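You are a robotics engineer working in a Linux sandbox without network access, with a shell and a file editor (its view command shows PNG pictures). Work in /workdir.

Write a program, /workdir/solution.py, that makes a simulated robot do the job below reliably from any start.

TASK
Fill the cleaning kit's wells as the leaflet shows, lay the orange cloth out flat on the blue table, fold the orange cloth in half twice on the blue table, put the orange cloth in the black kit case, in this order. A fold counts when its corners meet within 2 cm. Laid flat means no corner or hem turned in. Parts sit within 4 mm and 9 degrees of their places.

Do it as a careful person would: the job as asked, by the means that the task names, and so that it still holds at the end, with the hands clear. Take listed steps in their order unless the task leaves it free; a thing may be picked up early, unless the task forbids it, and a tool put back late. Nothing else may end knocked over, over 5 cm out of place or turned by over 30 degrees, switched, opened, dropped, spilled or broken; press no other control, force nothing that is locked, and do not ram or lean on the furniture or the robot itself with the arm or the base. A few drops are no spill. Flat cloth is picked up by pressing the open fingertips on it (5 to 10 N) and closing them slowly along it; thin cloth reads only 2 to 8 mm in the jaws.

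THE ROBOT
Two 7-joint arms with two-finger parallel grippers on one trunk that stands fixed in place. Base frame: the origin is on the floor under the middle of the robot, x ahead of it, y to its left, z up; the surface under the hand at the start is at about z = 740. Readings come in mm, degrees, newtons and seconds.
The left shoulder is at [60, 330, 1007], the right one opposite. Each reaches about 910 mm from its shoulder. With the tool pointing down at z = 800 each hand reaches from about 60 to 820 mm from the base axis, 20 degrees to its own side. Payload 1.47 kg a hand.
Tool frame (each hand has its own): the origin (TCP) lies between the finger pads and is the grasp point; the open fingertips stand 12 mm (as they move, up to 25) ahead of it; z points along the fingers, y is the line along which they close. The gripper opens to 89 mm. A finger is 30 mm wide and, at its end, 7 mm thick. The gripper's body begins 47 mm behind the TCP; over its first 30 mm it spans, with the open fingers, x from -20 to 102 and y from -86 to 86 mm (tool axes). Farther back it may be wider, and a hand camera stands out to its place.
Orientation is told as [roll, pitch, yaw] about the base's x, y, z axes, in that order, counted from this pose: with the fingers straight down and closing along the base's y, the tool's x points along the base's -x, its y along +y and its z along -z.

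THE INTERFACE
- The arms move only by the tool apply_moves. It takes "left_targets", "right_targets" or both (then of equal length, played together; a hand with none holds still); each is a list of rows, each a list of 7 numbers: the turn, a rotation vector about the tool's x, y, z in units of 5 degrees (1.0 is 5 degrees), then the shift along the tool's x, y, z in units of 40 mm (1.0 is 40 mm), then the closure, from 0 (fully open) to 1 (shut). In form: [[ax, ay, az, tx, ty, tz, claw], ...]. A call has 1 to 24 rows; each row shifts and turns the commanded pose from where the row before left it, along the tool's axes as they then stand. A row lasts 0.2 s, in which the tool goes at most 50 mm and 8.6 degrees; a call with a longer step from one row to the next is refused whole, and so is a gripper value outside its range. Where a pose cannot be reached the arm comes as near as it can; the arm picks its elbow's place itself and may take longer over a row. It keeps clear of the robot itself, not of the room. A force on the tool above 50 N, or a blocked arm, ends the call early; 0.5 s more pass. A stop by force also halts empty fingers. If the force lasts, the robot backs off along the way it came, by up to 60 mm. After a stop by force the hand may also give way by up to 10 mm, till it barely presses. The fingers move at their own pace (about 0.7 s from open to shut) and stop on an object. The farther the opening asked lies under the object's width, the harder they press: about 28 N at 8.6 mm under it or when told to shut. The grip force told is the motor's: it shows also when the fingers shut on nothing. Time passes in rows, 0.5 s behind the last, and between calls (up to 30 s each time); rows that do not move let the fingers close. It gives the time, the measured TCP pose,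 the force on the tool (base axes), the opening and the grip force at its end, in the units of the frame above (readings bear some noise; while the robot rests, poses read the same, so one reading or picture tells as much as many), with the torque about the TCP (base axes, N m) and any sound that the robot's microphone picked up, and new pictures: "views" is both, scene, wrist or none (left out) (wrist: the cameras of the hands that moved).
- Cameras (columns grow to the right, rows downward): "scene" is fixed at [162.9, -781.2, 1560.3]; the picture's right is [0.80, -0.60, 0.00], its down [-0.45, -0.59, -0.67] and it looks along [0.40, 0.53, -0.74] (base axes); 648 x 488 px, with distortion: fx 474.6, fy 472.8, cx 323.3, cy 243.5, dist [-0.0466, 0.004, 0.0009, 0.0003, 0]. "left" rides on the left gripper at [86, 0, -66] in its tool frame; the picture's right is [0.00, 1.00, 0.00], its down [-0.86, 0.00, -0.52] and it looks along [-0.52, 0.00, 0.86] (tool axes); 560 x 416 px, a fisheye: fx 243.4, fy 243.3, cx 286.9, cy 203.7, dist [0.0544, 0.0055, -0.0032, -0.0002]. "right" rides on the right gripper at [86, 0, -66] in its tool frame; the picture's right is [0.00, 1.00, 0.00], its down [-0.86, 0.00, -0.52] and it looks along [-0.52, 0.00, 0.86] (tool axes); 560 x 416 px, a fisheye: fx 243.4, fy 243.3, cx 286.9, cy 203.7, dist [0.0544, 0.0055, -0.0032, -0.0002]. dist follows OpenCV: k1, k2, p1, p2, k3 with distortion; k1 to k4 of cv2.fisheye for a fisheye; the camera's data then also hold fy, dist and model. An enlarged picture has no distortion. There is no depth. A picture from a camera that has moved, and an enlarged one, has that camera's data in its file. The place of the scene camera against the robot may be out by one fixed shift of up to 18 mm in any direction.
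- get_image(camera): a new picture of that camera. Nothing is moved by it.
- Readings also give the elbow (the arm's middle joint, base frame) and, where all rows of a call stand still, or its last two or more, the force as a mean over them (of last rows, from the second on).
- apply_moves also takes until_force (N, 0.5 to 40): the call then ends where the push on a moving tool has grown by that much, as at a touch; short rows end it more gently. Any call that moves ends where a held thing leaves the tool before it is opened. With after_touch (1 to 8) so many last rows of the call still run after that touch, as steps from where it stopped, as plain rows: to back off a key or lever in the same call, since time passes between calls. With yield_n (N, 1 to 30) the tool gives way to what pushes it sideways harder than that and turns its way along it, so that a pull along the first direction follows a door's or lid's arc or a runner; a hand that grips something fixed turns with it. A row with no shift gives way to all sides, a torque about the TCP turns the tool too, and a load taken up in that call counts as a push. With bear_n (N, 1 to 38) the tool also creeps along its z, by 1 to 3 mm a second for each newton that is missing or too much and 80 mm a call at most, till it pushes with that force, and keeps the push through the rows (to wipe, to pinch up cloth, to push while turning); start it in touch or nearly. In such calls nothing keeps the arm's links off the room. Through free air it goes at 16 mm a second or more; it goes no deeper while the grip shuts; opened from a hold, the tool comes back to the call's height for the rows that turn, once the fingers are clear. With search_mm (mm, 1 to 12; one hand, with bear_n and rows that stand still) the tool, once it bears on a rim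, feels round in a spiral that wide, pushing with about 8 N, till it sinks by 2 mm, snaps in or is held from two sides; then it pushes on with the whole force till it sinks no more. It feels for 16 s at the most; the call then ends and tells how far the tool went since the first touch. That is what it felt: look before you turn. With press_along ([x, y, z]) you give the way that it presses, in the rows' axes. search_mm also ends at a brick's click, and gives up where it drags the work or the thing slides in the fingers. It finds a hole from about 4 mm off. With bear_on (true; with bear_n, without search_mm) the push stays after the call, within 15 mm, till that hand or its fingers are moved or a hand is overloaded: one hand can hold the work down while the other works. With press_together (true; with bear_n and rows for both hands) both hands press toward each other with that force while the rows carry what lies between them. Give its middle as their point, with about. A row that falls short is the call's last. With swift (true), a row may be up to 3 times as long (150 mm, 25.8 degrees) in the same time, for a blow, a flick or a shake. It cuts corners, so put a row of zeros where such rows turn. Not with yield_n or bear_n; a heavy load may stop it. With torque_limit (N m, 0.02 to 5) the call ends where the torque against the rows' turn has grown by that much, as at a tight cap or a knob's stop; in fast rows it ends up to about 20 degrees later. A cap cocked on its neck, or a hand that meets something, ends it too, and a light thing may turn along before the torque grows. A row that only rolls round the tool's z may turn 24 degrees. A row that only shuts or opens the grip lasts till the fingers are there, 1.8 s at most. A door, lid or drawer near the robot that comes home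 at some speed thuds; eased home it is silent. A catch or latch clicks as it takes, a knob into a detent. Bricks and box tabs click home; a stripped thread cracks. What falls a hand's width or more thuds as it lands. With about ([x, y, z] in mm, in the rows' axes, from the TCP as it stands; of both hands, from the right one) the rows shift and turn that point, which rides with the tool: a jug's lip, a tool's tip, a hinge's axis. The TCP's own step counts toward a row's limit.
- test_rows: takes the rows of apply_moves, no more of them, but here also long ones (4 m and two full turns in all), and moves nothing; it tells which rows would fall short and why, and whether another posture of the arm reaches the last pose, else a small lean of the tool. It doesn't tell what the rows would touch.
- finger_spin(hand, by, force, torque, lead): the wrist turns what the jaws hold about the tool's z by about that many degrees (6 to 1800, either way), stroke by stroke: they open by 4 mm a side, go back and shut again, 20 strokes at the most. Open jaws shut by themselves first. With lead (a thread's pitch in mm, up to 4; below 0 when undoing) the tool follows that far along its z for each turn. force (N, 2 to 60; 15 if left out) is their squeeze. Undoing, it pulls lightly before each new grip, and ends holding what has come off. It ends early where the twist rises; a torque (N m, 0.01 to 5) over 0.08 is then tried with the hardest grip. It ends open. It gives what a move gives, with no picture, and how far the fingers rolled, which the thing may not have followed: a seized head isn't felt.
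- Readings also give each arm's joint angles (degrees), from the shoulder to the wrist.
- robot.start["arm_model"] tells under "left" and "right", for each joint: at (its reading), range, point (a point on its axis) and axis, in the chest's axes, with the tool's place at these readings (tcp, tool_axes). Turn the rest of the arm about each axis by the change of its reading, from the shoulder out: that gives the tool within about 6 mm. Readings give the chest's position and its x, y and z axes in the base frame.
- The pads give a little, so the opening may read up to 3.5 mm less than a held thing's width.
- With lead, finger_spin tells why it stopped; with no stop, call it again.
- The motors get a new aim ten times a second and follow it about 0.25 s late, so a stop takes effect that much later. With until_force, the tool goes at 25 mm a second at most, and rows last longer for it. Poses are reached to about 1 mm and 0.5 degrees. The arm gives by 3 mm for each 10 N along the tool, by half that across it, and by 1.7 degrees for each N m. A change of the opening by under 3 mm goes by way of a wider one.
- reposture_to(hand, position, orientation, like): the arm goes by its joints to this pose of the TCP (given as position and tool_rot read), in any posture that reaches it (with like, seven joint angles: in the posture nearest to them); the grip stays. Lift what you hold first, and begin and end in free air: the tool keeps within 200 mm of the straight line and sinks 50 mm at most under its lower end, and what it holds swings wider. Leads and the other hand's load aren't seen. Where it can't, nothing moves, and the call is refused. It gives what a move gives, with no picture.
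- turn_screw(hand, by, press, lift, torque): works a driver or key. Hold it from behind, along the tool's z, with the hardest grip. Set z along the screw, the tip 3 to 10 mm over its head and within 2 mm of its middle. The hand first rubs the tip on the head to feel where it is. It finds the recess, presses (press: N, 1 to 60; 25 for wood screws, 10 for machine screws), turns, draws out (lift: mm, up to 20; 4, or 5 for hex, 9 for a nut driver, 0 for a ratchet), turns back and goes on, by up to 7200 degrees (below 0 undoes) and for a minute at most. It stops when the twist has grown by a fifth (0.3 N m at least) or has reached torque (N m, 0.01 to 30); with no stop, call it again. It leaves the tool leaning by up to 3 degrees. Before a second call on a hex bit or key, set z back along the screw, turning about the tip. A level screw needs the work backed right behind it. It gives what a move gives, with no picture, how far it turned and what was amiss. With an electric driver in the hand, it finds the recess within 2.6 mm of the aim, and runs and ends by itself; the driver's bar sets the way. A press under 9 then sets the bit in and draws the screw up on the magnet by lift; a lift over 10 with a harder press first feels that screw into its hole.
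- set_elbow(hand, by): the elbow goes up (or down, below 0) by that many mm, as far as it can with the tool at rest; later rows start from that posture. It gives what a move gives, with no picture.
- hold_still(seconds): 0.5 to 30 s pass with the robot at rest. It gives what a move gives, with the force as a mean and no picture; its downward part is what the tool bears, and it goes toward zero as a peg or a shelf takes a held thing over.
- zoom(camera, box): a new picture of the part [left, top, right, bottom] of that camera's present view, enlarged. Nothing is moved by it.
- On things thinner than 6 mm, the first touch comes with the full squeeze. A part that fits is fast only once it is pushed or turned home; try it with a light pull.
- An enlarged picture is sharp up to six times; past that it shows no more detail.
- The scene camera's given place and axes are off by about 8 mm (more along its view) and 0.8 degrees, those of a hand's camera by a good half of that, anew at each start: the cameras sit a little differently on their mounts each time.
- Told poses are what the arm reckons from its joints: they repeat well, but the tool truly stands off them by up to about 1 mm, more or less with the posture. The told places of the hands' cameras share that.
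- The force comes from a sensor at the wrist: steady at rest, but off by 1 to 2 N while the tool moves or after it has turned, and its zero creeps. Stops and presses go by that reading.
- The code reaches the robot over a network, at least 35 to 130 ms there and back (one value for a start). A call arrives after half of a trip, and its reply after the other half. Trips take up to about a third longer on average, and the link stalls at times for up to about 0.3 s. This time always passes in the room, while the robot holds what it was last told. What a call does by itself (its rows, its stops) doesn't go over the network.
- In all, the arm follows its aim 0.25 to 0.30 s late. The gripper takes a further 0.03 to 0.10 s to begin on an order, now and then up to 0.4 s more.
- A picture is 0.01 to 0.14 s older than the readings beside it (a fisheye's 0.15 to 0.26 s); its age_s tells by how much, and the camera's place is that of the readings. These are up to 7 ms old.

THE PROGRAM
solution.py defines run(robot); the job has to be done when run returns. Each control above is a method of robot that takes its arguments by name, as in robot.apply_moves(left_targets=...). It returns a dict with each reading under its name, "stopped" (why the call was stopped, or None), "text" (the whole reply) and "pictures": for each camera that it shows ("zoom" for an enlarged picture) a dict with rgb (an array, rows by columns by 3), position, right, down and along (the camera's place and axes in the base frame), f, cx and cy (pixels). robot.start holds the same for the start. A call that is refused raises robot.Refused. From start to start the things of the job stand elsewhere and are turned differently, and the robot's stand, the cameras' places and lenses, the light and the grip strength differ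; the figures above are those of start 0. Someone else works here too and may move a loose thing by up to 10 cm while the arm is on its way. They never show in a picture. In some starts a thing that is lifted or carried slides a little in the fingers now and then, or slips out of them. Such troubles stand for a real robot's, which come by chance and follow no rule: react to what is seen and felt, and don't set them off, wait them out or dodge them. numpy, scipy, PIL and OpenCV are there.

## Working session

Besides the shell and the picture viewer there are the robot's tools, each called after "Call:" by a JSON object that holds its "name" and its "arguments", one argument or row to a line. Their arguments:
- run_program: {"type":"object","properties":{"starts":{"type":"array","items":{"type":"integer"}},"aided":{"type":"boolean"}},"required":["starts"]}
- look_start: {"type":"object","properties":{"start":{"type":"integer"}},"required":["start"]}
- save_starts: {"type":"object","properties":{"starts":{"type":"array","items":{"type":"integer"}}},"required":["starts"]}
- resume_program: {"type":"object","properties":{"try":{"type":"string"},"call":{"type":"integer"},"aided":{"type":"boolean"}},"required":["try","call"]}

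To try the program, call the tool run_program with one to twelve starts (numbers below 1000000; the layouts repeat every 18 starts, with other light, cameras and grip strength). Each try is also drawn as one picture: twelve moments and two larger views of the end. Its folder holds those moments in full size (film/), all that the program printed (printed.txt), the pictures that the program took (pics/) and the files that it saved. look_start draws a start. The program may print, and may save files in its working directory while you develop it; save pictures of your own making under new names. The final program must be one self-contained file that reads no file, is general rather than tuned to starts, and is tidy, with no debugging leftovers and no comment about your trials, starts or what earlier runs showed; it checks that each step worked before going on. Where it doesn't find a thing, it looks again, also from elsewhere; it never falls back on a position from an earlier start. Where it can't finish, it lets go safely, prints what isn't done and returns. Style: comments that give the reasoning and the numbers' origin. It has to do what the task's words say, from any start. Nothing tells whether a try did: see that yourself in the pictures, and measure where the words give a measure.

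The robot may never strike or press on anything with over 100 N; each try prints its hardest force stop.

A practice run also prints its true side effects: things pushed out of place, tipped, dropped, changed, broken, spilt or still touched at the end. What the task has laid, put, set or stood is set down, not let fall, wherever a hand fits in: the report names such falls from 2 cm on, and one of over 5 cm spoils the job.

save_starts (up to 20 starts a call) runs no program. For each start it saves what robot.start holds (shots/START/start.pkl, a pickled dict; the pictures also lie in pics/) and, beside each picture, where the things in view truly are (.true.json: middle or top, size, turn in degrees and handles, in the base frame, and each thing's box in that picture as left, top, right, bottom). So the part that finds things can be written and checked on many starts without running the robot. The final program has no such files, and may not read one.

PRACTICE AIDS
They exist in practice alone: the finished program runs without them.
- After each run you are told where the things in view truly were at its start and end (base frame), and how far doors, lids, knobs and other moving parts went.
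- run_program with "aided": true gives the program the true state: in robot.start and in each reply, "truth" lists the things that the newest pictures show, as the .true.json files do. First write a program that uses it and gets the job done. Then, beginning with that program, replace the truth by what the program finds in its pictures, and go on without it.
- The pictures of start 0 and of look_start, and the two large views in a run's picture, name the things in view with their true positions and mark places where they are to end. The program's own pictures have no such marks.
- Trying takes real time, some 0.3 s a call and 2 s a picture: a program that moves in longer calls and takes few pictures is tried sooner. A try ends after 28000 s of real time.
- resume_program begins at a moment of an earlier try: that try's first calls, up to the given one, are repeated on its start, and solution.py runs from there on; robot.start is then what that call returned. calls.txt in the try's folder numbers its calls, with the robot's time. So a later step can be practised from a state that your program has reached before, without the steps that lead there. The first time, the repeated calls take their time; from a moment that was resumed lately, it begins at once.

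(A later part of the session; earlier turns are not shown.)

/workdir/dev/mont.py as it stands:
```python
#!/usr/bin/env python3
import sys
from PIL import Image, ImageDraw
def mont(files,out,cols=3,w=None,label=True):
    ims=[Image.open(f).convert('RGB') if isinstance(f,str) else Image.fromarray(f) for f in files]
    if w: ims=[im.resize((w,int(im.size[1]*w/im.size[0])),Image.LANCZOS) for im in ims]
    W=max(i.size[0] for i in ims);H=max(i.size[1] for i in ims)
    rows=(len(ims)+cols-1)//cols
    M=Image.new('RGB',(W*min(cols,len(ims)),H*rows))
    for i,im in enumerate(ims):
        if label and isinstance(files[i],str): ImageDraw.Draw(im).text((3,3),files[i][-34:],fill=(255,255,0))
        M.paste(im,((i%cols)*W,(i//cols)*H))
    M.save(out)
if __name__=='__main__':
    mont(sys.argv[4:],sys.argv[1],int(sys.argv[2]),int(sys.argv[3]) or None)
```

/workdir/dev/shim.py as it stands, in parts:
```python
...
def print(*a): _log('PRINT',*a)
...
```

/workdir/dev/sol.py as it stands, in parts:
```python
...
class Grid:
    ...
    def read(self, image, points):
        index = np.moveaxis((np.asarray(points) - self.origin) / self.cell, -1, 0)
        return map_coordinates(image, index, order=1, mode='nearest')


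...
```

```bash
cd /workdir && dev/S 036; cat dev/x.py | head -60; dev/W stow 035/0 035/3 035/5 035/9 035/13 035/17 035/4 035/11 036/4; dev/W fold_again 035/0 035/3 035/5 035/9 035/13 035/17 036/4
```

```text
036/0 937s one@115: 0.60 | two@137: 0.97 l18,11,8,0 z1,1,6,13 | smooth@158: 0.97 l15,0,11,1 z1,1,6,13 | <the cloth did not follow the hand to the edge> | edge@176: 0.92 l14,-2,11,1 z-40,1,6,10 | smooth@235: 0.92 l13,-3,10,1 z-39,1,6,11 | <the cloth did not follow the hand to the edge> | edge@259: 0.85 | slide@299: 0.83 | two@312: 0.98 l5,0,19,2 z1,1,9,13 | smooth@338: 0.99 l4,1,21,1 z1,1,9,13 | edge@350: 0.99 l3,3,5,18 z15,8,1,1 | smooth@382: 0.99 l2,3,6,14 z15,19,1,1 | once@395: s299,149,299,148 0-1(12,-3,-1) 3-2(-3,3,12) | again@454: s152,149,148,146 1(2,-10,1) 3(1,2,1) 2(-5,4,9) MAX 18 | stow@485: s145,161,151,134 1(-5,-21,5) 0(-3,-11,6) 3(-5,-6,7) MAX 22
036/2 438s <reel cleaner: it did not go into its well> | <reel cleaner: stopped in row 5 (right hand): the held thing left the tool; the commanded pose is now the measu> | one@176: 0.52 | two@199: 1.02 l3,9,2,1 z1,1,7,11 | smooth@226: 1.02 l4,5,2,1 z1,1,7,11 | !!the cloth did not follow the hand to the edge ¦
036/4 514s one@97: 0.71 | two@120: 1.00 l4,6,3,2 z1,1,6,9 | once@147: s297,147,300,150 0-1(0,-2,8) 3-2(1,0,1) | again@191: s152,147,149,149 3(0,2,1) 0(-3,2,3) 1(-6,-1,16) MAX 17 | stow@234: s125,157,157,143 0(-6,-3,4) 2(-9,-18,7) 3(-4,-12,12) MAX 21
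036/6 774s one@92: 0.54 | <stopped in row 3 (right hand): the held thing left the tool; the commanded pose is now > | two@114: 0.96 l17,3,10,1 z1,1,6,21 | smooth@136: 0.96 l15,4,7,0 z1,1,6,17 | <the cloth did not follow the hand to the edge> | edge@154: 0.95 l13,0,14,1 z-19,1,6,17 | smooth@221: 0.95 l13,1,14,1 z-19,1,6,14 | <the cloth did not follow the hand to the edge> | edge@239: 0.90 l13,1,11,1 z-53,1,6,5 | smooth@287: 0.90 l13,1,12,1 z-53,1,6,5 | <the cloth did not follow the hand to the edge> | edge@305: 0.84 | slide@345: 0.75 | slide@358: 0.79 | one@371: 0.51 | one@389: 0.30 | one@407: 0.50 | !!the cloth does not lie flat ¦
036/7 788s <swab tube: stopped in row 3 (right hand): the held thing left the tool; the commanded pose is now the measured> | one@125: 0.48 | one@143: 0.24 | one@161: 0.51 | two@178: 0.95 l23,8,11,4 z9,8,1,1 | slide@205: 0.67 | slide@218: 0.60 | two@230: 0.85 | slide@256: 0.74 | two@268: 0.97 l11,8,20,3 z6,17,1,1 | smooth@294: 0.97 l7,9,21,2 z6,18,1,1 | edge@312: 0.99 l4,5,2,19 z1,1,6,11 | smooth@344: 1.00 l3,5,2,15 z1,1,6,19 | edge@357: 1.01 l2,5,3,1 z4,13,1,1 | !!the cloth did not follow the hand to the edge ¦
036/8 481s one@104: 0.64 | two@126: 1.00 l7,5,3,1 z1,1,1,12 | once@152: s299,150,299,148 0-1(3,1,8) 3-2(3,2,0) | again@180: s151,154,150,148 3(-2,4,1) 0(2,-4,2) 1(-1,-3,13) MAX 14 | stow@211: s132,156,150,132 0(-2,-2,6) 3(3,4,7) 2(1,-2,8) MAX 9
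036/9 320s one@92: 0.46 | two@114: 0.97 l4,7,8,2 z1,1,7,16 | smooth@140: 0.97 l5,6,6,3 z1,1,7,15 | !!the cloth did not follow the hand to the edge ¦
036/10 421s one@98: 0.45 | one@120: 0.30 | one@138: 0.72 | slide@160: 0.70 | two@172: 0.99 l1,12,6,16 z1,15,1,3 | smooth@198: 0.99 l1,12,7,8 z1,14,1,1 | !!the cloth did not follow the hand to the edge ¦
036/11 355s <swab tube: stopped in row 2 (right hand): the held thing left the tool; the commanded pose is now the measured> | one@121: 0.76 | <stopped in row 3 (right hand): the held thing left the tool; the commanded pose is now > | two@143: 0.99 l6,5,9,0 z3,1,7,16 | smooth@170: 1.00 l5,6,7,1 z1,1,7,16 | !!the cloth did not follow the hand to the edge ¦
036/14 293s one@98: 0.63 | two@120: 0.99 l5,6,6,2 z1,1,7,16 | !!the cloth did not follow the hand to the edge ¦
036/15 476s <reel cleaner: it did not go into its well> | one@160: 0.54 | two@182: 0.63 | slide@208: 0.59 | two@220: 0.97 l9,1,12,5 z1,1,8,18 | smooth@241: 0.97 l9,1,12,3 z1,1,8,16 | !!the cloth did not follow the hand to the edge ¦
036/16 293s one@95: 0.67 | two@117: 0.98 l5,4,8,0 z1,1,5,18 | !!the cloth did not follow the hand to the edge ¦

def true_corners(arms=None):
    t=_TRUTH['orange cloth']; K=np.array(t['own_corners'],float); m=K.mean(0)
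    return K
def side_pic(arms,eyes,hand,xy,yaw,name,half=110,dist=230,h=130):
    # oblique close-up: camera stands toward -direction(yaw) ... looks along direction(yaw)
    q=eyes.over(hand,np.asarray(xy[:2])-dist*direction(yaw),h+60,yaw,tilt=-15)
    arms.travel({hand:q},gaps={hand:89})
    _snap(name,eyes.shot(hand,square(xy,half))['rgb'])
def scene_pic(robot,xy,name,half=170,z=TABLE_Z):
    p=robot.get_image(camera='scene')['pictures']['scene'] if 'SC' not in globals() else SC
    globals()['SC']=p
    px=project(dict(p,model=None),np.vstack([square(xy,half),square(xy,half*0.5,z)]))
    box=[int(v) for v in (*np.clip(px.min(0),0,[600,440]),*np.clip(px.max(0),20,[648,488]))]
    _snap(name,robot.zoom(camera='scene',box=box)['pictures']['zoom']['rgb'])
def ridge(arms,grips,gap):
    goals={h:pose(at(xy,TABLE_Z+12+tip_length(gap)),yaw) for h,(xy,yaw) in grips.items()}
    arms.travel({h:q+[0,0,20,0,0,0] for h,q in goals.items()},gaps=dict.fromkeys(grips,gap))
    arms.move(goals,step=10)
    arms.grip(dict.fromkeys(grips,gap),rows=8,bear_n=6)
    arms.grip(dict.fromkeys(grips,0),rows=12,bear_n=7)
    arms.grip(dict.fromkeys(grips,0))
def restore(robot,name):
    import glob
    arms=Arms(robot); eyes=Eyes(arms)
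    eyes.mount,eyes.gain,free,case=_pickle.load(open(glob.glob(f'/workdir/runs/{name}/my/*ctx.pkl')[0],'rb'))
    table=Table([]); table.free=free
    return arms,eyes,Cloth(arms,eyes,table,Case(*case),np.array([500.,100.]))
def old_shape(name,call):
    pics,c,half,t=_pickle.load(open(f'/workdir/runs/{name}/my/{call:03d}_shape.pkl','rb')); return Shape(pics,Grid(c,half))
def variant():
    import fcntl
    with open('/workdir/dev/queue','r+') as f:
        fcntl.flock(f,fcntl.LOCK_EX); L=f.read().strip().split('\n'); f.seek(0); f.truncate(); f.write('\n'.join(L[1:]))
    _log('VARIANT',L[0]); return eval('dict('+L[0]+')')
035/0 t[306,208,0]3,1,2 5,-6,6 7,-1,15 | t[307,212,19]2,-1,2 4,-5,9 7,-4,10 | c[423,326,261]0,-2,0 1,-11,2 2,-14,0 | c[548,-159,270]3,2,0 7,3,4 10,5,2 | c[565,-265,264]1,2,1 3,6,4 4,8,1 | c[460,-173,98]1,2,0 3,6,2 7,7,0 | c[422,-145,37]1,2,1 4,5,3 8,6,2 | w[425,-151,43]2,2,0 4,7,2 7,11,-2 | w[418,-138,13]1,3,-1 4,11,-3 9,14,-8
035/11 t[209,270,10]5,-5,5 11,-12,16 16,-13,18 | c[323,385,248]0,-9,2 1,-23,7 2,-29,2 | c[460,-156,257]9,0,4 19,0,9 25,1,5 | c[483,-311,250]6,7,3 13,15,6 15,19,3 | c[378,-221,87]5,7,5 12,14,8 17,16,5 | c[342,-195,27]4,7,6 11,14,11 17,15,10 | w[348,-199,38]6,7,4 11,19,3 14,22,-2 | w[341,-189,13]2,8,3 7,21,-6 13,25,-8
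035/13 t[310,208,5]-1,-2,2 -1,2,3 1,2,9 | t[311,211,21]-1,-2,4 -1,1,4 1,0,6 | c[422,323,263]1,-4,2 2,-2,0 2,-7,-1 | c[557,-180,269]4,1,2 0,2,1 3,3,1 | c[577,-312,262]2,4,1 -2,1,0 -1,3,0 | c[466,-217,100]2,4,2 -2,1,-1 1,3,-2 | c[428,-189,41]1,4,2 -1,1,-2 2,3,-2 | w[433,-193,48]-1,2,1 -4,4,-6 -1,7,-7 | w[424,-177,14]-1,4,-1 -2,1,-6 2,5,-9
035/17 t[253,236,6]-1,3,-2 0,4,-4 2,-2,2 | t[252,241,29]-1,3,-4 -1,4,-7 3,-1,3 | c[374,356,265]-1,4,-3 -1,8,-3 1,-4,-1 | c[499,-163,280]-3,-1,-2 -5,-2,-3 4,1,0 | c[520,-312,274]-1,-2,-3 -2,-4,-3 1,3,0 | c[407,-215,103]0,-3,-2 -2,-4,-1 2,2,0 | c[368,-187,41]1,-3,-1 -2,-4,-1 3,2,1 | w[375,-189,48]-1,-4,-2 -3,-6,-2 2,2,-1 | w[366,-171,10]-2,-7,0 -1,-9,2 3,3,0
035/3 t[316,206,4]-1,-1,2 -4,1,1 -3,4,14 | t[315,212,23]0,-3,4 -3,0,3 -2,-1,5 | c[424,322,255]1,-4,4 2,-1,3 3,-4,3 | c[558,-178,268]3,1,4 -2,2,3 0,3,3 | c[577,-308,259]2,3,3 -4,-1,3 -3,1,3 | c[467,-216,98]1,4,2 -5,1,0 -3,2,-1 | c[429,-189,40]1,4,3 -4,0,-2 -1,2,-1 | w[436,-190,47]-3,2,1 -6,-2,-3 -5,2,-6 | w[427,-177,13]-4,1,-1 -6,-3,-2 -5,-2,-8
035/4 t[259,244,-3]8,-13,13 11,-13,16 5,-6,-2 | t[258,244,13]9,-10,13 12,-11,16 5,-1,1 | c[375,360,252]0,-18,5 1,-24,3 -1,-4,-2 | c[496,-143,261]17,1,7 22,3,6 6,0,-1 | c[516,-269,256]12,12,5 14,15,3 4,3,-2 | c[407,-179,91]11,12,8 14,14,6 5,2,0 | c[371,-152,31]9,11,11 13,13,10 5,1,2 | w[374,-154,40]11,16,6 13,17,2 8,2,4 | w[368,-146,16]6,16,-10 9,18,-11 9,4,7
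035/5 t[314,200,6]4,-2,2 -7,16,0 -4,11,3 | t[315,205,23]3,-3,4 -8,10,-7 -4,7,-2 | c[421,314,258]0,-7,0 2,12,-5 3,4,-4 | c[563,-168,268]7,2,1 -11,-1,-7 -9,0,-5 | c[575,-259,263]5,6,-1 -10,-8,-6 -9,-5,-4 | c[468,-167,99]5,4,0 -9,-9,-9 -7,-6,-8 | c[429,-141,42]6,4,2 -5,-8,-12 -3,-5,-10 | w[434,-143,45]5,5,0 -7,-7,-10 -6,-3,-10 | w[426,-130,10]3,5,0 -6,-11,-4 -5,-6,-5
035/9 t[215,264,6]-2,-3,0 -3,-3,2 -8,12,3 | t[216,268,25]-2,-2,0 -2,-3,7 -9,7,-5 | c[323,374,253]-1,2,4 2,-4,6 1,13,1 | c[468,-65,263]-1,-1,4 0,2,6 -14,-3,-2 | c[478,-156,257]0,-1,4 -1,1,6 -10,-10,0 | c[371,-66,96]-3,1,4 -3,4,3 -12,-8,-4 | c[333,-40,39]-4,2,3 -3,5,2 -10,-7,-7 | w[338,-41,43]-1,-1,5 -3,4,2 -11,-5,-6 | w[329,-29,10]-2,2,5 -3,8,0 -8,-6,-4
036/4 t[260,244,7]2,-2,1 -2,-8,15 8,-3,28 | t[264,244,21]5,-2,1 0,-12,14 4,-14,17 | c[373,353,254]-2,-5,-3 1,-13,11 2,-19,10 | c[508,-142,264]5,-1,-2 9,2,12 15,3,12 | c[525,-263,258]3,3,-2 5,7,11 9,12,11 | c[415,-172,94]5,1,0 0,11,11 6,14,10 | c[377,-146,36]5,0,2 -2,12,10 5,14,10 | w[379,-148,46]6,2,6 2,11,5 7,16,2 | w[371,-131,12]5,6,5 3,15,-3 9,18,-7
035/0 t[608,357,1]-2,0,2 -294,5,7 -293,4,1 | t[608,357,1]-2,-1,2 -294,0,22 -295,-2,18 | c[610,356,1]-3,0,2 -85,2,103 -83,-5,104 | c[610,356,1]-3,0,2 -17,-4,33 -10,-9,31 | w[610,357,1]-3,0,2 -12,-1,30 -15,-10,36 | w[610,357,1]-3,0,1 -5,7,2 -8,1,18
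035/13 t[608,351,1]-1,0,2 -293,6,3 -294,5,1 | t[607,351,1]0,0,2 -293,-1,20 -293,-1,19 | c[606,352,1]-1,-1,2 -82,-3,101 -81,-6,103 | c[606,352,1]-1,-1,2 -15,-7,30 -8,-10,29 | w[606,351,1]-1,0,2 -5,-9,24 -7,-13,30 | w[606,351,1]-1,1,2 -1,-3,5 -3,-3,11
035/17 t[261,383,10]289,-3,6 293,-1,-4 1,1,-2 | t[260,377,22]289,3,-6 293,5,-16 1,0,-1 | c[476,377,106]73,3,-90 77,5,-100 0,-2,1 | c[547,375,32]6,8,-23 6,7,-26 3,-1,0 | w[549,379,28]4,4,-21 5,4,-23 1,-2,0 | w[552,386,7]2,-3,-1 2,-3,-3 0,-1,1
035/3 t[606,349,2]-1,0,2 -292,8,6 -295,6,0 | t[606,349,2]-1,-1,2 -292,2,21 -294,0,17 | c[605,349,2]-1,0,2 -81,-1,102 -79,-8,104 | c[605,349,2]-1,-1,2 -14,-8,31 -6,-13,29 | w[605,349,2]-1,0,2 -5,-9,27 -5,-18,34 | w[605,349,1]-1,1,2 1,-2,3 0,-4,17
035/5 t[607,350,5]-6,1,-1 -294,8,-5 -293,10,-6 | t[606,350,5]-6,1,-1 -295,2,14 -294,2,13 | c[605,350,5]-6,2,-1 -80,-5,96 -81,-6,95 | c[605,350,5]-6,2,-1 -11,-11,24 -10,-13,23 | w[607,349,2]-3,1,1 5,-18,3 1,-16,11 | w[607,349,4]-4,1,1 5,-18,3 1,-15,8
035/9 t[502,411,7]3,6,-6 -289,2,-4 -293,-4,-7 | t[501,411,7]3,6,-6 -289,-6,12 -296,-12,8 | c[500,412,7]2,5,-6 -77,-1,98 -74,-11,95 | c[500,412,7]2,5,-6 -4,-5,25 -1,-13,15 | w[502,408,7]2,5,-6 -1,-2,19 5,-16,12 | w[507,400,4]2,5,-3 3,3,1 6,-12,6
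036/4 t[556,392,1]0,2,1 -290,-17,22 -292,-13,13 | t[556,392,1]0,2,1 -291,-16,22 -291,-17,20 | c[556,392,1]0,1,1 -81,-8,103 -80,-12,106 | c[556,392,1]0,1,1 -13,-9,35 -6,-12,34 | w[556,392,1]0,1,1 -11,-7,32 -16,-15,38 | w[556,392,1]0,2,1 -3,2,3 -6,-1,16
```

```bash
cd /workdir && cat runs/037_start15/log.txt | cut -c1-700; echo; cat runs/038_start2/log.txt | cut -c1-700; grep -h SURVEY runs/036_*/log.txt | grep '1, 1, 1' | head -12
```

```text
1 120.0 __init__   
2 124.1 grip {'bear_n': 8, 'search_mm': 5} r[382, -342, 805][1, 0, 90] g27.9 F[0, 0, 1] J[7, -10, -10, 158, -3, 32, 90, 1305] ['the right tool went since the first touch: [0.1, 0.2, -22.8]', 'stopped in row 4 (right hand): it sank and bears again, or is held from two sides']  |reel c ([381, -343, 780], 90.0, 0)
ght_ft_force: [-0.4, -0.2, 0.8]
right_mean force: [-1.33, 0.5, 4.02]
right_torque: [0.04, -0.04, -0.01]
right_finger_gap: 27.9
right_grip_force: 28.1
right_joint angles: [7.0, -9.6, -9.8, 157.9, -2.9, 32.1, 89.8]
right_elbow: [63.0, -339.0, 1305.0]
right joints allow a turn about the tool's z of: [90.0, -310.0]
the right tool went since the first touch: [0.1, 0.2, -22.8]
chest position: [-0.1, -0.1, 1006.9]
chest axes: [[1.0, 0.0, 0.0], [0.0, 1.0, 0.0], [0.0, 0.0, 1.0]]
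stopped in row 4 (right hand): it sank and bears again, or is held from two sides; the commanded pose is now the measured one
3 125.4 grip {'bear_n': 8} r[382, -342, 805][0, 0, 90] g27.9 F[-3, 0, 6] J[7, -10, -10, 158, -3, 32, 90, 1305]  
4 132.0 grip {'bear_n': 8, 'search_mm': 5} r[382, -344, 806][0, 0, 91] g27.9 F[0, -2, 0] J[7, -10, -10, 158, -3, 32, 89, 1305] ['the right tool went since the first touch: [-0.4, -1.2, 0.1]', 'stopped in row 4 (right hand): it sank and bears again, or is held from two sides']  |solven ([502, -344, 787], -66.0, 0) |swab t ([442, -344, 785], -140.0, 0) |reel c ([381, -344, 780], 91.0, 0) |black  ([439, -242, 755], -89.0, 0)
END

1 119.8 __init__   
2 124.0 grip {'bear_n': 8, 'search_mm': 5} r[431, -292, 805][0, 0, 90] g28.1 F[0, 0, 1] J[5, 0, 1, 148, 0, 33, 96, 1300] ['the right tool went since the first touch: [-0.3, -0.6, -22.8]', 'stopped in row 4 (right hand): it sank and bears again, or is held from two sides']  |reel c ([431, -291, 780], 90.0, 0)

right_ft_force: [-0.2, 0.0, 0.7]
right_mean force: [-1.05, -1.03, 3.79]
right_torque: [-0.02, 0.0, 0.0]
right_finger_gap: 28.1
right_grip_force: 20.6
right_joint angles: [4.9, -0.5, 0.9, 148.2, 0.0, 32.7, 95.7]
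right_elbow: [109.9, -324.8, 1300.0]
right joints allow a turn about the tool's z of: [80.0, -270.0]
the right tool went since the first touch: [-0.3, -0.6, -22.8]
chest position: [0.2, 0.2, 1006.9]
chest axes: [[1.0, 0.0, 0.0], [0.0, 1.0, 0.0], [0.0, 0.0, 1.0]]
stopped in row 4 (right hand): it sank and bears again, or is held from two sides; the commanded pose is now the measured one
3 125.4 grip {'bear_n': 8} r[431, -292, 805][0, 0, 90] g28.1 F[-4, 0, 10] J[5, 0, 1, 148, 0, 33, 96, 1300]  
4 132.4 grip {'bear_n': 8, 'search_mm': 5} r[431, -294, 805][0, 0, 90] g28.1 F[0, 0, 1] J[5, -1, 1, 148, 0, 33, 95, 1301] ['the right tool went since the first touch: [-0.3, -2.0, 0.1]', 'stopped in row 4 (right hand): it sank and bears again, or is held from two sides']  |solven ([553, -293, 787], -18.0, 0) |swab t ([493, -292, 785], 15.0, 0) |reel c ([431, -293, 780], 90.0, 0) |black  ([490, -191, 755], -90.0, 0)
END
SURVEY case [488.7, -242.9] 270.2 {'solv': [549, -346, 825], 'swab': [491, -343, 796], 'reel': [429, -347, 795]} [1, 1, 1]
SURVEY case [390.2, -139.3] 269.7 {'solv': [452, -240, 826], 'swab': [392, -240, 782], 'reel': [327, -239, 789]} [1, 1, 1]
SURVEY case [446.1, -246.4] 1.8 {'solv': [547, -180, 823], 'swab': [548, -239, 777], 'reel': [549, -303, 796]} [1, 1, 1]
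SURVEY case [487.5, -238.3] 270.1 {'solv': [550, -342, 825], 'swab': [489, -337, 797], 'reel': [428, -341, 795]} [1, 1, 1]
SURVEY case [440.2, -240.8] 270.3 {'solv': [503, -344, 825], 'swab': [446, -342, 786], 'reel': [380, -345, 794]} [1, 1, 1]
SURVEY case [439.5, -289.4] 270.6 {'solv': [502, -393, 823], 'swab': [443, -388, 784], 'reel': [380, -394, 792]} [1, 1, 1]
SURVEY case [489.6, -190.7] 269.9 {'solv': [552, -291, 829], 'swab': [492, -287, 784], 'reel': [430, -292, 800]} [1, 1, 1]
SURVEY case [440.5, -241.0] 270.0 {'solv': [502, -342, 825], 'swab': [445, -340, 780], 'reel': [379, -343, 795]} [1, 1, 1]
SURVEY case [489.1, -240.5] 270.0 {'solv': [551, -343, 825], 'swab': [492, -338, 785], 'reel': [429, -343, 794]} [1, 1, 1]
SURVEY case [439.2, -292.2] 270.1 {'solv': [502, -393, 825], 'swab': [445, -390, 787], 'reel': [379, -395, 795]} [1, 1, 1]
SURVEY case [390.1, -242.6] 269.2 {'solv': [450, -345, 824], 'swab': [392, -342, 794], 'reel': [328, -344, 794]} [1, 1, 1]
SURVEY case [389.6, -139.6] 269.8 {'solv': [451, -242, 825], 'swab': [392, -239, 783], 'reel': [328, -241, 790]} [1, 1, 1]
```

```bash
cd /workdir && dev/T 036/4 228 262 330; for r in 036/2 036/7 036/11; do grep -n "SURVEY\|PRINT" runs/${r/\//_start}/log.txt | cut -c1-200; done
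```

```text
SHAPE area 0.252 0.27 [152,147,149,149] lack [3,1,3,1] K [553,394,744,550,391,757,556,392,741,556,394,742]
235 travel l[481,318,791][0,0,89] g87.9 F[-1,-1,2] 
236 press l[481,318,765][0,0,89] g87.9 F[-1,-1,2] 
237 grip BEAR l[481,317,757][0,0,89] g88.4 F[-2,-1,4] ([553,394,744,549,391,757,556,392,741,556,394,742],0.27)
238 grip BEAR l[482,317,756][0,0,89] g88.9 F[-3,-1,7] 
239 slide BEAR l[401,311,757][0,0,-176] g88.4 F[0,0,7] ([320,377,744,322,373,756,322,381,741,320,380,742],0.26)
240 slide BEAR l[331,306,756][0,0,-93] g88.9 F[0,-1,6] ([257,234,737,260,235,754,256,237,729,256,236,731],0.26)
241 slide l[329,305,814][0,0,-93] g87.9 F[-1,-1,2] ([260,233,730,257,235,747,260,236,721,260,235,724],0.26)
SHAPE area 0.250 0.26 [150,146,152,147] lack [3,4,3,2] K [261,233,730,257,235,747,260,236,721,261,235,723]
248 travel l[400,580,1020][0,0,-90] g87.9 F[-1,-2,2] 
249 travel r[255,220,826][-45,0,-180] g56.4 
250 take r[262,264,765][-45,0,-180] g56.4 ([258,236,762,268,241,775,260,244,747,262,242,748],0.26)
251 take r[263,244,762][-45,0,180] g4.4 F[0,1,3] ([264,232,775,268,230,778,264,244,761,269,242,762],0.24)
252 grip r[263,244,762][-45,0,180] g4.4 F[0,1,3] 
253 carry r[373,353,994][0,-45,90] g4.4 ([374,340,1005,375,334,1004,373,353,994,371,348,991],0.08)
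254 carry r[509,-141,1004][0,-38,-174] g4.4 ([517,-140,1016,523,-139,1016,508,-142,1004,513,-143,1002],0.08)
255 carry r[524,-262,999][0,-45,-135] g4.4 ([530,-256,1009,534,-251,1009,525,-263,998,528,-260,996],0.08)
256 carry r[414,-171,834][40,-23,-171] g4.4 ([415,-161,845,421,-158,844,415,-172,834,420,-171,834],0.19)
257 carry r[377,-145,775][45,-3,-179] g4.4 ([375,-134,786,382,-132,786,377,-146,776,382,-146,778],0.23)
258 withdraw r[377,-157,787][45,-3,-179] g40.0 ([381,-137,791,386,-132,788,379,-148,786,385,-146,792],0.23)
259 withdraw r[379,-120,867][45,-3,-179] g40.0 ([374,-116,749,380,-113,745,371,-131,752,376,-125,757],0.24)
14:SURVEY case [489.2, -191.2] 269.9 {'solv': [680, -24, 823], 'swab': [708, -329, 778], 'reel': [629, -66, 786]} [0, 0, 0]
30:SURVEY case [489.1, -191.4] 269.9 {'solv': [551, -292, 829], 'swab': [708, -329, 779], 'reel': [629, -67, 787]} [1, 0, 0]
46:SURVEY case [489.1, -191.3] 270.0 {'solv': [551, -292, 830], 'swab': [492, -289, 783], 'reel': [628, -68, 789]} [1, 1, 0]
104:PRINT reel cleaner: it did not go into its well
112:SURVEY case [489.5, -191.8] 269.9 {'solv': [551, -292, 830], 'swab': [492, -290, 781], 'reel': [629, -66, 788]} [1, 1, 0]
119:PRINT reel cleaner: stopped in row 5 (right hand): the held thing left the tool; the commanded pose is now the measured one
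123:SURVEY case [489.0, -191.3] 270.0 {'solv': [551, -292, 830], 'swab': [491, -290, 781], 'reel': [627, -72, 787]} [1, 1, 0]
142:SURVEY case [489.6, -190.7] 269.9 {'solv': [552, -291, 829], 'swab': [492, -287, 784], 'reel': [430, -292, 800]} [1, 1, 1]
17:SURVEY case [439.1, -292.1] 270.2 {'solv': [596, -455, 820], 'reel': [663, -324, 783], 'swab': [602, -164, 777]} [0, 0, 0]
36:SURVEY case [439.0, -292.3] 270.2 {'solv': [502, -393, 825], 'reel': [663, -324, 782], 'swab': [603, -164, 776]} [1, 0, 0]
44:PRINT swab tube: stopped in row 3 (right hand): the held thing left the tool; the commanded pose is now the measured one
52:SURVEY case [439.8, -292.2] 270.1 {'solv': [502, -394, 825], 'reel': [664, -324, 782], 'swab': [602, -164, 776]} [1, 0, 0]
68:SURVEY case [439.6, -292.3] 270.1 {'solv': [502, -394, 825], 'swab': [445, -390, 786], 'reel': [663, -324, 782]} [1, 1, 0]
85:SURVEY case [439.2, -292.2] 270.1 {'solv': [502, -393, 825], 'swab': [445, -390, 787], 'reel': [379, -395, 795]} [1, 1, 1]
14:SURVEY case [444.9, -245.2] 1.3 {'solv': [544, 54, 820], 'swab': [615, 87, 752], 'reel': [642, -83, 784]} [0, 0, 0]
43:SURVEY case [445.5, -244.9] 1.3 {'solv': [546, -180, 818], 'swab': [615, 88, 750], 'reel': [642, -83, 783]} [1, 0, 0]
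51:PRINT swab tube: stopped in row 2 (right hand): the held thing left the tool; the commanded pose is now the measured one
55:SURVEY case [445.7, -245.8] 1.6 {'solv': [547, -181, 822], 'swab': [618, 90, 750], 'reel': [642, -83, 783]} [1, 0, 0]
72:SURVEY case [446.5, -244.6] 0.9 {'solv': [547, -181, 823], 'swab': [549, -240, 775], 'reel': [642, -83, 784]} [1, 1, 0]
92:SURVEY case [446.1, -246.4] 1.8 {'solv': [547, -180, 823], 'swab': [548, -239, 777], 'reel': [549, -303, 796]} [1, 1, 1]
142:PRINT laying the cloth flat: stopped in row 3 (right hand): the held thing left the tool; the commanded pose is now the measured one
```

```bash
cd /workdir && cat > dev/O <<'EOF'
#!/usr/bin/env python3
# true overhang (plan, droop) of the near corners after each slide of an overhang
import sys,glob,re,numpy as np
for d in sorted(sum([glob.glob(f'/workdir/runs/{g}*') for g in sys.argv[1:]],[]),key=lambda d:(d[14:17],int(d.split('start')[-1]))):
    out=[];step=None;slid=0;edge=None
    L=open(d+'/log.txt').read().split('\n')
    E=[float(l.split()[1]) for l in L if l.startswith('EDGE')]
    if not E: continue
    edge=round((E[-1]-30)/50)*50+30
    for i,l in enumerate(L):
        w=l.split()
        if l.startswith('STEP'):
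            if w[1]=='slide': slid=1
            else: step=w[1]; out.append('|'+step[-4:]) if step[:4] in('fold','stow') or step=='lay_by_edge' else None
        if l.startswith('SHAPE') and slid:
            slid=0
            if step[:4] in('fold','stow') or step=='lay_by_edge':
                K=np.reshape(eval(l.split(' K ')[1]),(4,3)); N=K[K[:,0]<edge+40]
                out.append(' '.join('%d%s'%(edge-k[0],'v%d'%(740-k[2]) if k[2]<738 else '') for k in N)+';')
    print(d[14:].replace('_start','/'),'e%.1f'%(E[-1]-edge),' '.join(out))
EOF
chmod +x dev/O; dev/O 035 036
```

```text
035/0 e2.2 |edge 18v11 17; |edge 14v30 14; |edge 9 12v10; |once 15v11 20; |gain 16 9v12; |stow 17v3 18 20v9 19v6;
035/2 e3.5 |once 14v22 -4; |gain 13 10; |stow 20 16 21v6 15v3;
035/3 e3.4 |once 15v13 18; |gain 16 13v12; |stow 14v7 17 12v9 12v6;
035/4 e1.9 |edge -6 -24; |edge 8 -11; |edge 8 -8; |once 13 -2; |gain 9v3 11; |stow 10 13v9 21v4 13;
035/5 e1.8 |once 20v9 19; |gain 16v3 11v10; |stow 23 20 15v7 13;
035/7 e1.7 |once 16v14 19; |gain 13 15v6;
035/8 e-0.2 
035/9 e1.5 |edge 15v10 18; |once 8 13v10; |gain 15v5 19v7; |stow 17 23 15 14v7;
035/11 e3.0 |once 21v6 22; |gain 11 10v4; |stow 11 6 19v5 15v4;
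035/13 e1.8 |once 16v12 20; |gain 14 11v12; |stow 20 19 17v10 17v8;
035/17 e3.0 |edge 17v9 -1; |edge 16v8 -3; |edge 15v6 -3; |edge 17v11 11v8; |once 16v6 11v12; |gain 18 19; |stow 24v14 21v6 23v10 24v12;
036/0 e1.2 |edge 1v27 8; -2v32 8; -1v40 9; |edge -4v47 11; -3v59 14; -3v70 18; ; |edge -7 19; |once 9 9v5; 14 10v9; 14 12v10; |gain 9 14; |stow 15 17 10 17; 17 19 13 19;
036/2 e1.0 |once 14v8 12; 16v13 13; 10v24 12;
036/4 e2.6 |once 12v10 13; 13v11 17; |gain 16 10v11; 18 12v12; |stow 19v10 23 20v19 19v17;
036/6 e1.2 |edge 16v4 11; 18v12 10; 21v19 9; |edge 21v27 10; 15v45 10; 12v53 11; |edge 8v64 11; 8v74 11; 7v86 12; ; ;
036/7 e1.1 |edge 18v10 -10; |edge 12v7 7v6; 12v8 7v9; |once 13v4 -24; 14v6 -14; 16v8 -12;
036/8 e2.6 |once 13v9 16; |gain 14 9v7; |stow 17v3 15 13v6 11v4;
036/9 e1.8 |once 11v9 10; 15v11 10; 12v23 10;
036/10 e1.3 |once -26 1; -23 2;
036/11 e2.1 |once 10v8 14; 13v11 16; 11v22 16;
036/14 e0.5 |once 11v17 11; 11v27 11; 9v41 9;
036/15 e1.9 |once 3v10 18; 5v10 18; 8v13 18;
036/16 e1.5 |once 18v11 12; 18v17 13; 16v25 14;
```

```bash
cd /workdir && ls runs/036_start7/my/*.jpg | tail -4; ls runs/036_start10/my/*.jpg | tail -4; python3 dev/mont.py pics/a.png 4 450 $(ls runs/036_start7/my/*.jpg | tail -4) $(ls runs/036_start10/my/*.jpg | tail -4); dev/T 036/10 208 240 250
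```

```text
runs/036_start7/my/398_shape.jpg
runs/036_start7/my/410_shape.jpg
runs/036_start7/my/421_shape.jpg
runs/036_start7/my/432_shape.jpg
runs/036_start10/my/198_shape.jpg
runs/036_start10/my/217_shape.jpg
runs/036_start10/my/228_shape.jpg
runs/036_start10/my/239_shape.jpg
208 smooth BEAR l[547,88,766][4,0,-137] g52.8 F[-1,1,5] ([270,82,741,556,76,754,569,364,741,284,362,741],0.99)
209 grip l[547,88,766][4,0,-137] g52.8 F[-1,2,5] 
210 smooth l[546,88,813][4,0,-137] g52.0 
SHAPE area 0.989 0.99 [295,293,300,296] lack [1,12,7,8] K [270,82,741,556,76,754,569,364,741,284,362,741]
218 travel l[420,222,792][0,0,162] g88.8 
219 press l[421,222,764][0,0,162] g88.8 
220 grip BEAR l[422,222,754][0,0,162] g89.2 F[-1,-1,5] 
221 slide BEAR l[361,258,754][0,1,164] g88.8 F[2,-1,3] ([256,96,741,502,116,754,508,401,741,229,376,741],0.92)
222 slide l[359,258,811][0,0,164] g88.8 
SHAPE area 0.920 0.92 [299,301,290,259] lack [8,21,3,8] K [256,96,741,502,116,754,508,401,741,229,376,741]
229 travel l[369,255,791][0,0,170] g88.8 
230 press l[371,253,764][0,0,170] g88.8 
231 grip BEAR l[372,252,753][0,0,170] g89.2 F[0,0,5] 
232 slide BEAR l[352,248,754][0,1,162] g89.2 F[2,0,4] ([253,96,741,468,99,754,506,383,742,228,376,741],0.86)
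233 slide l[351,249,812][0,0,162] g88.8 ([253,96,741,467,98,754,506,383,742,228,376,741],0.87)
SHAPE area 0.868 0.87 [301,297,293,229] lack [11,23,3,6] K [253,96,741,467,98,754,506,383,742,228,376,741]
END
```

View /workdir/pics/a.png

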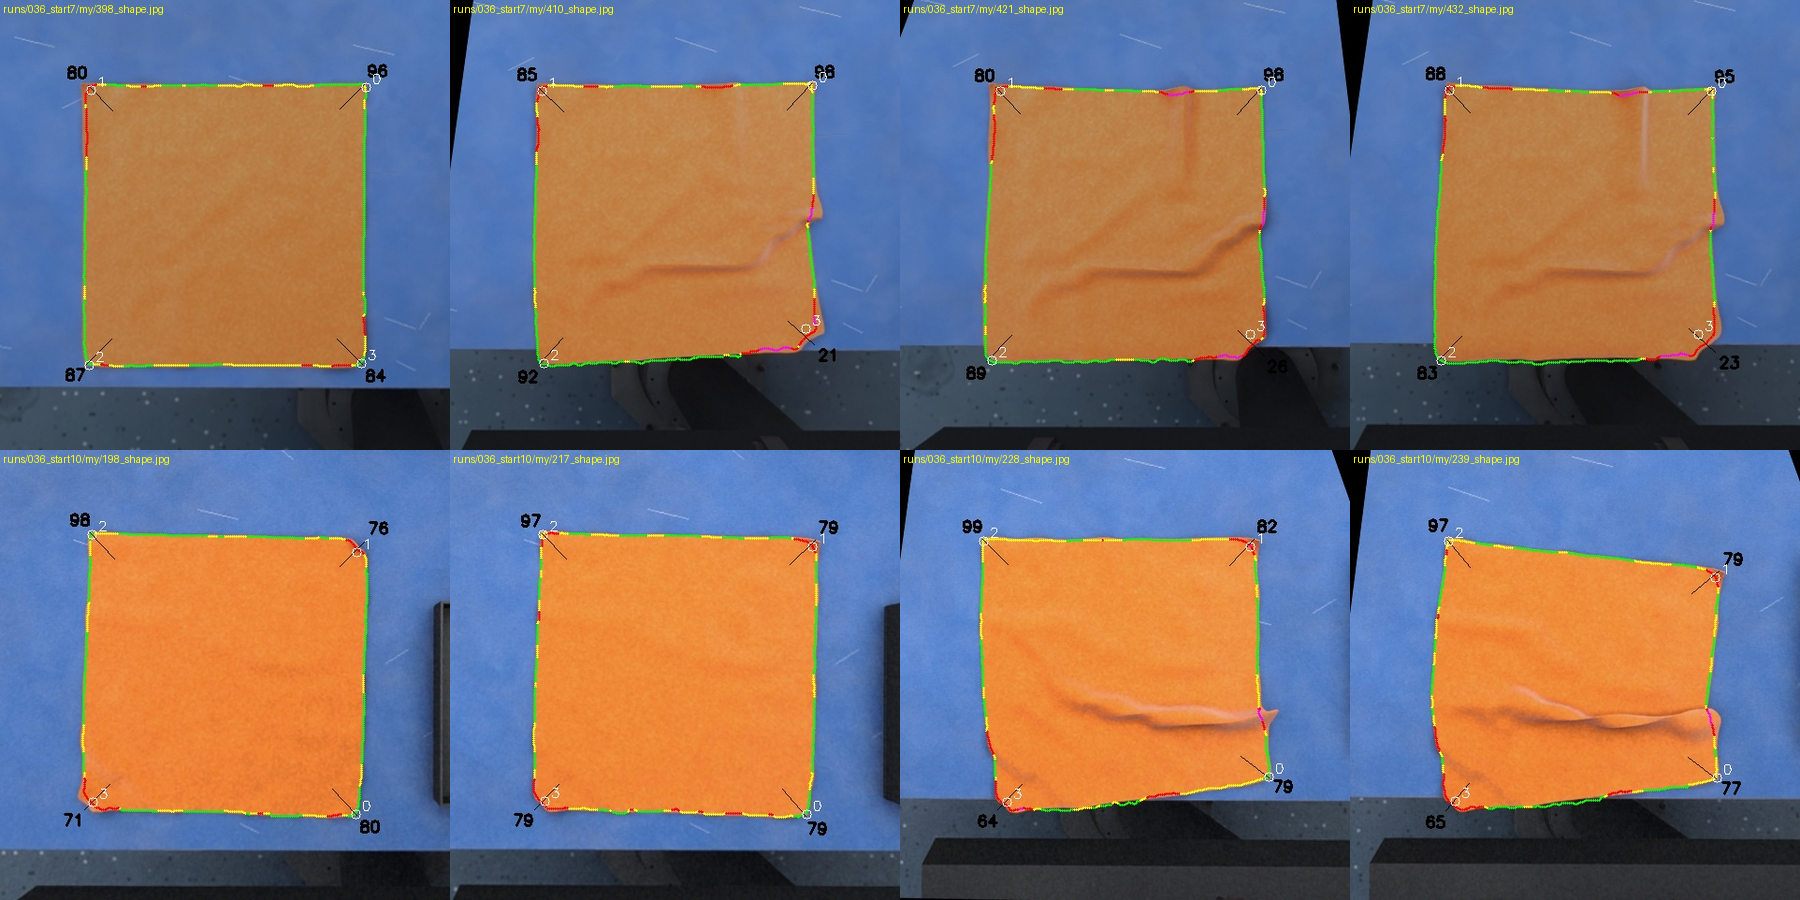

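```bash
cd /workdir && cat dev/ik.py; J='s/x/x/' dev/T 036/10 199 205 250; J='s/x/x/' dev/T 036/10 186 192 330
```

```text
import sys,pickle; sys.path.insert(0,'/workdir/dev')
from sol import *
S=pickle.load(open('/workdir/shots/0/start.pkl','rb')); AM=S['arm_model']; CH=np.array([0,0,1006.9])
def joints(h): return [{k:AM[h][k][i] for k in('at','range','point','axis')} for i in range(7)]
def fk(h,th,chain=False):
    R=np.eye(3); t=np.zeros(3); pts=[];axs=[]
    for j,a in zip(joints(h),th):
        p=np.array(j['point']); ax=np.array(j['axis']); pts.append(R@p+t+CH); axs.append(R@ax)
        r=Rot.from_rotvec(unit(ax)*(a-j['at']),degrees=True).as_matrix(); t=t+R@(p-r@p); R=R@r
    out=R@np.array(AM[h]['tcp'])+t+CH, R@np.array(AM[h]['tool_axes']).T
    return out+(np.array(pts),np.array(axs)) if chain else out
def ik(h,q,th,n=30):
    th=np.array(th,float); lo,hi=np.array([j['range'] for j in joints(h)]).T; G=tool_axes(q)
    for _ in range(n):
        p,R,pts,axs=fk(h,th,True); e=np.r_[q[:3]-p,200*Rot.from_matrix(G@R.T).as_rotvec()]
        if norm(e)<0.3: break
        J=np.vstack([np.cross(axs,p-pts).T,200*axs.T]); W=np.ones(7)
        for _ in range(2):
            d=W*(J.T@np.linalg.solve((J*W)@J.T+25*np.eye(6),e)); W=np.where(((th<=lo+.01)&(d<0))|((th>=hi-.01)&(d>0)),1e-6,W)
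        th=np.clip(th+np.clip(np.degrees(d),-8,8),lo,hi)
    return th,norm(e)
def trace(h,qs,show=True):
    sign=-1 if h=='left' else 1; q0=pose([500,SIDEWAYS[h]*150+150,900],180); m=mid_yaw(h,q0)
    th,_=ik(h,q0,[sign*(m-180),-10,0,120,0,70,sign*(m-180)],200); out=[]
    for q in qs:
        worst=0
        for s in np.linspace(0,1,13)[1:]: th,e=ik(h,q0+(q-q0)*s,th); worst=max(worst,e)
        q0=q; out.append(worst)
        if show: print(' ',h[0],np.round(q).astype(int).tolist(),np.round(th).astype(int).tolist(),'err %.0f'%worst,'stretch %.0f'%stretch(h,q))
    return out
if __name__=='__main__':
    print([j['range'] for j in joints('left')],[j['range'] for j in joints('right')])
    print(np.round(fk('left',S['left_joint angles'])[1],2))
    for x0,py in((230,260),(230,320),(280,230),(380,130)):
        print(x0,py)
        for h,side in SIDEWAYS.items():
            trace(h,[by_tips(h,(x0+x,py+side*127),z,180-side*r,(0,-side*l)) for x,z,r,l in((-18,0,180,45),(122,100,90,65),(262,15,0,45))])
199 travel l[313,339,805][-4,0,-137] g5.6 J[-23,-25,28,169,14,37,33,1292] 
200 press l[312,339,777][-4,0,-137] g5.6 J[-25,-18,30,170,12,29,35,1300] 
201 grip BEAR l[312,339,766][-4,0,-137] g5.2 F[-1,-1,6] J[-27,-14,31,170,11,25,36,1302] ([270,82,741,550,81,755,569,364,741,284,364,742],0.99)
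202 smooth BEAR l[298,356,766][-4,0,-138] g52.8 F[0,-1,5] J[-26,-17,28,173,12,24,31,1301] ([270,82,741,550,81,755,569,364,741,284,362,741],0.99)
203 grip l[298,356,766][-4,0,-137] g52.4 F[0,-1,5] J[-26,-17,27,173,12,24,31,1301] 
204 smooth l[296,356,813][-4,0,-138] g52.0 J[-23,-31,24,172,14,40,29,1283] 
205 travel l[529,105,805][4,0,-136] g5.2 J[-11,26,38,120,-23,38,84,1253] 
186 carry l[297,360,775][0,0,-135] g2.0 J[-24,-21,24,175,19,26,25,1298] r[298,98,775][0,0,135] g2.0 J[45,22,16,124,-10,35,113,1259] ([297,99,752,553,83,755,569,366,741,296,359,749],0.96)
187 release l[281,375,775][0,0,-135] g45.6 J[-25,-24,20,177,19,27,21,1294] r[282,82,775][0,0,135] g45.6 J[45,19,17,129,-10,33,114,1267] ([271,82,741,550,81,755,569,364,741,285,363,742],0.99)
188 grip l[281,375,775][0,0,-135] g45.6 J[-25,-24,20,177,19,27,21,1294] r[282,82,775][0,0,135] g45.6 J[45,19,17,129,-10,33,114,1267] 
189 release l[259,398,773][0,0,-135] g45.6 J[-29,-28,16,180,17,28,16,1290] r[260,59,773][0,0,135] g45.6 J[45,15,18,136,-9,30,114,1277] ([271,82,741,550,81,755,569,364,741,283,363,743],0.99)
190 grip BEAR l[259,397,764][0,0,-135] g46.0 F[-3,-2,8] J[-29,-24,17,180,17,24,16,1295] r[261,61,764][-1,0,135] g46.0 F[1,0,6] J[45,17,17,136,-10,28,115,1273] ([271,83,740,550,81,755,569,364,741,283,363,743],0.99)
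191 release l[258,398,820][0,0,-135] g45.6 J[-29,-44,15,178,14,46,16,1253] r[259,60,820][0,0,135] g45.6 J[44,8,19,135,-4,38,111,1290] ([270,82,741,550,81,755,569,364,741,283,363,743],0.99)
192 travel r[400,-379,1022][0,0,90] g45.6 J[12,-28,-16,133,-8,74,90,1290] 
```

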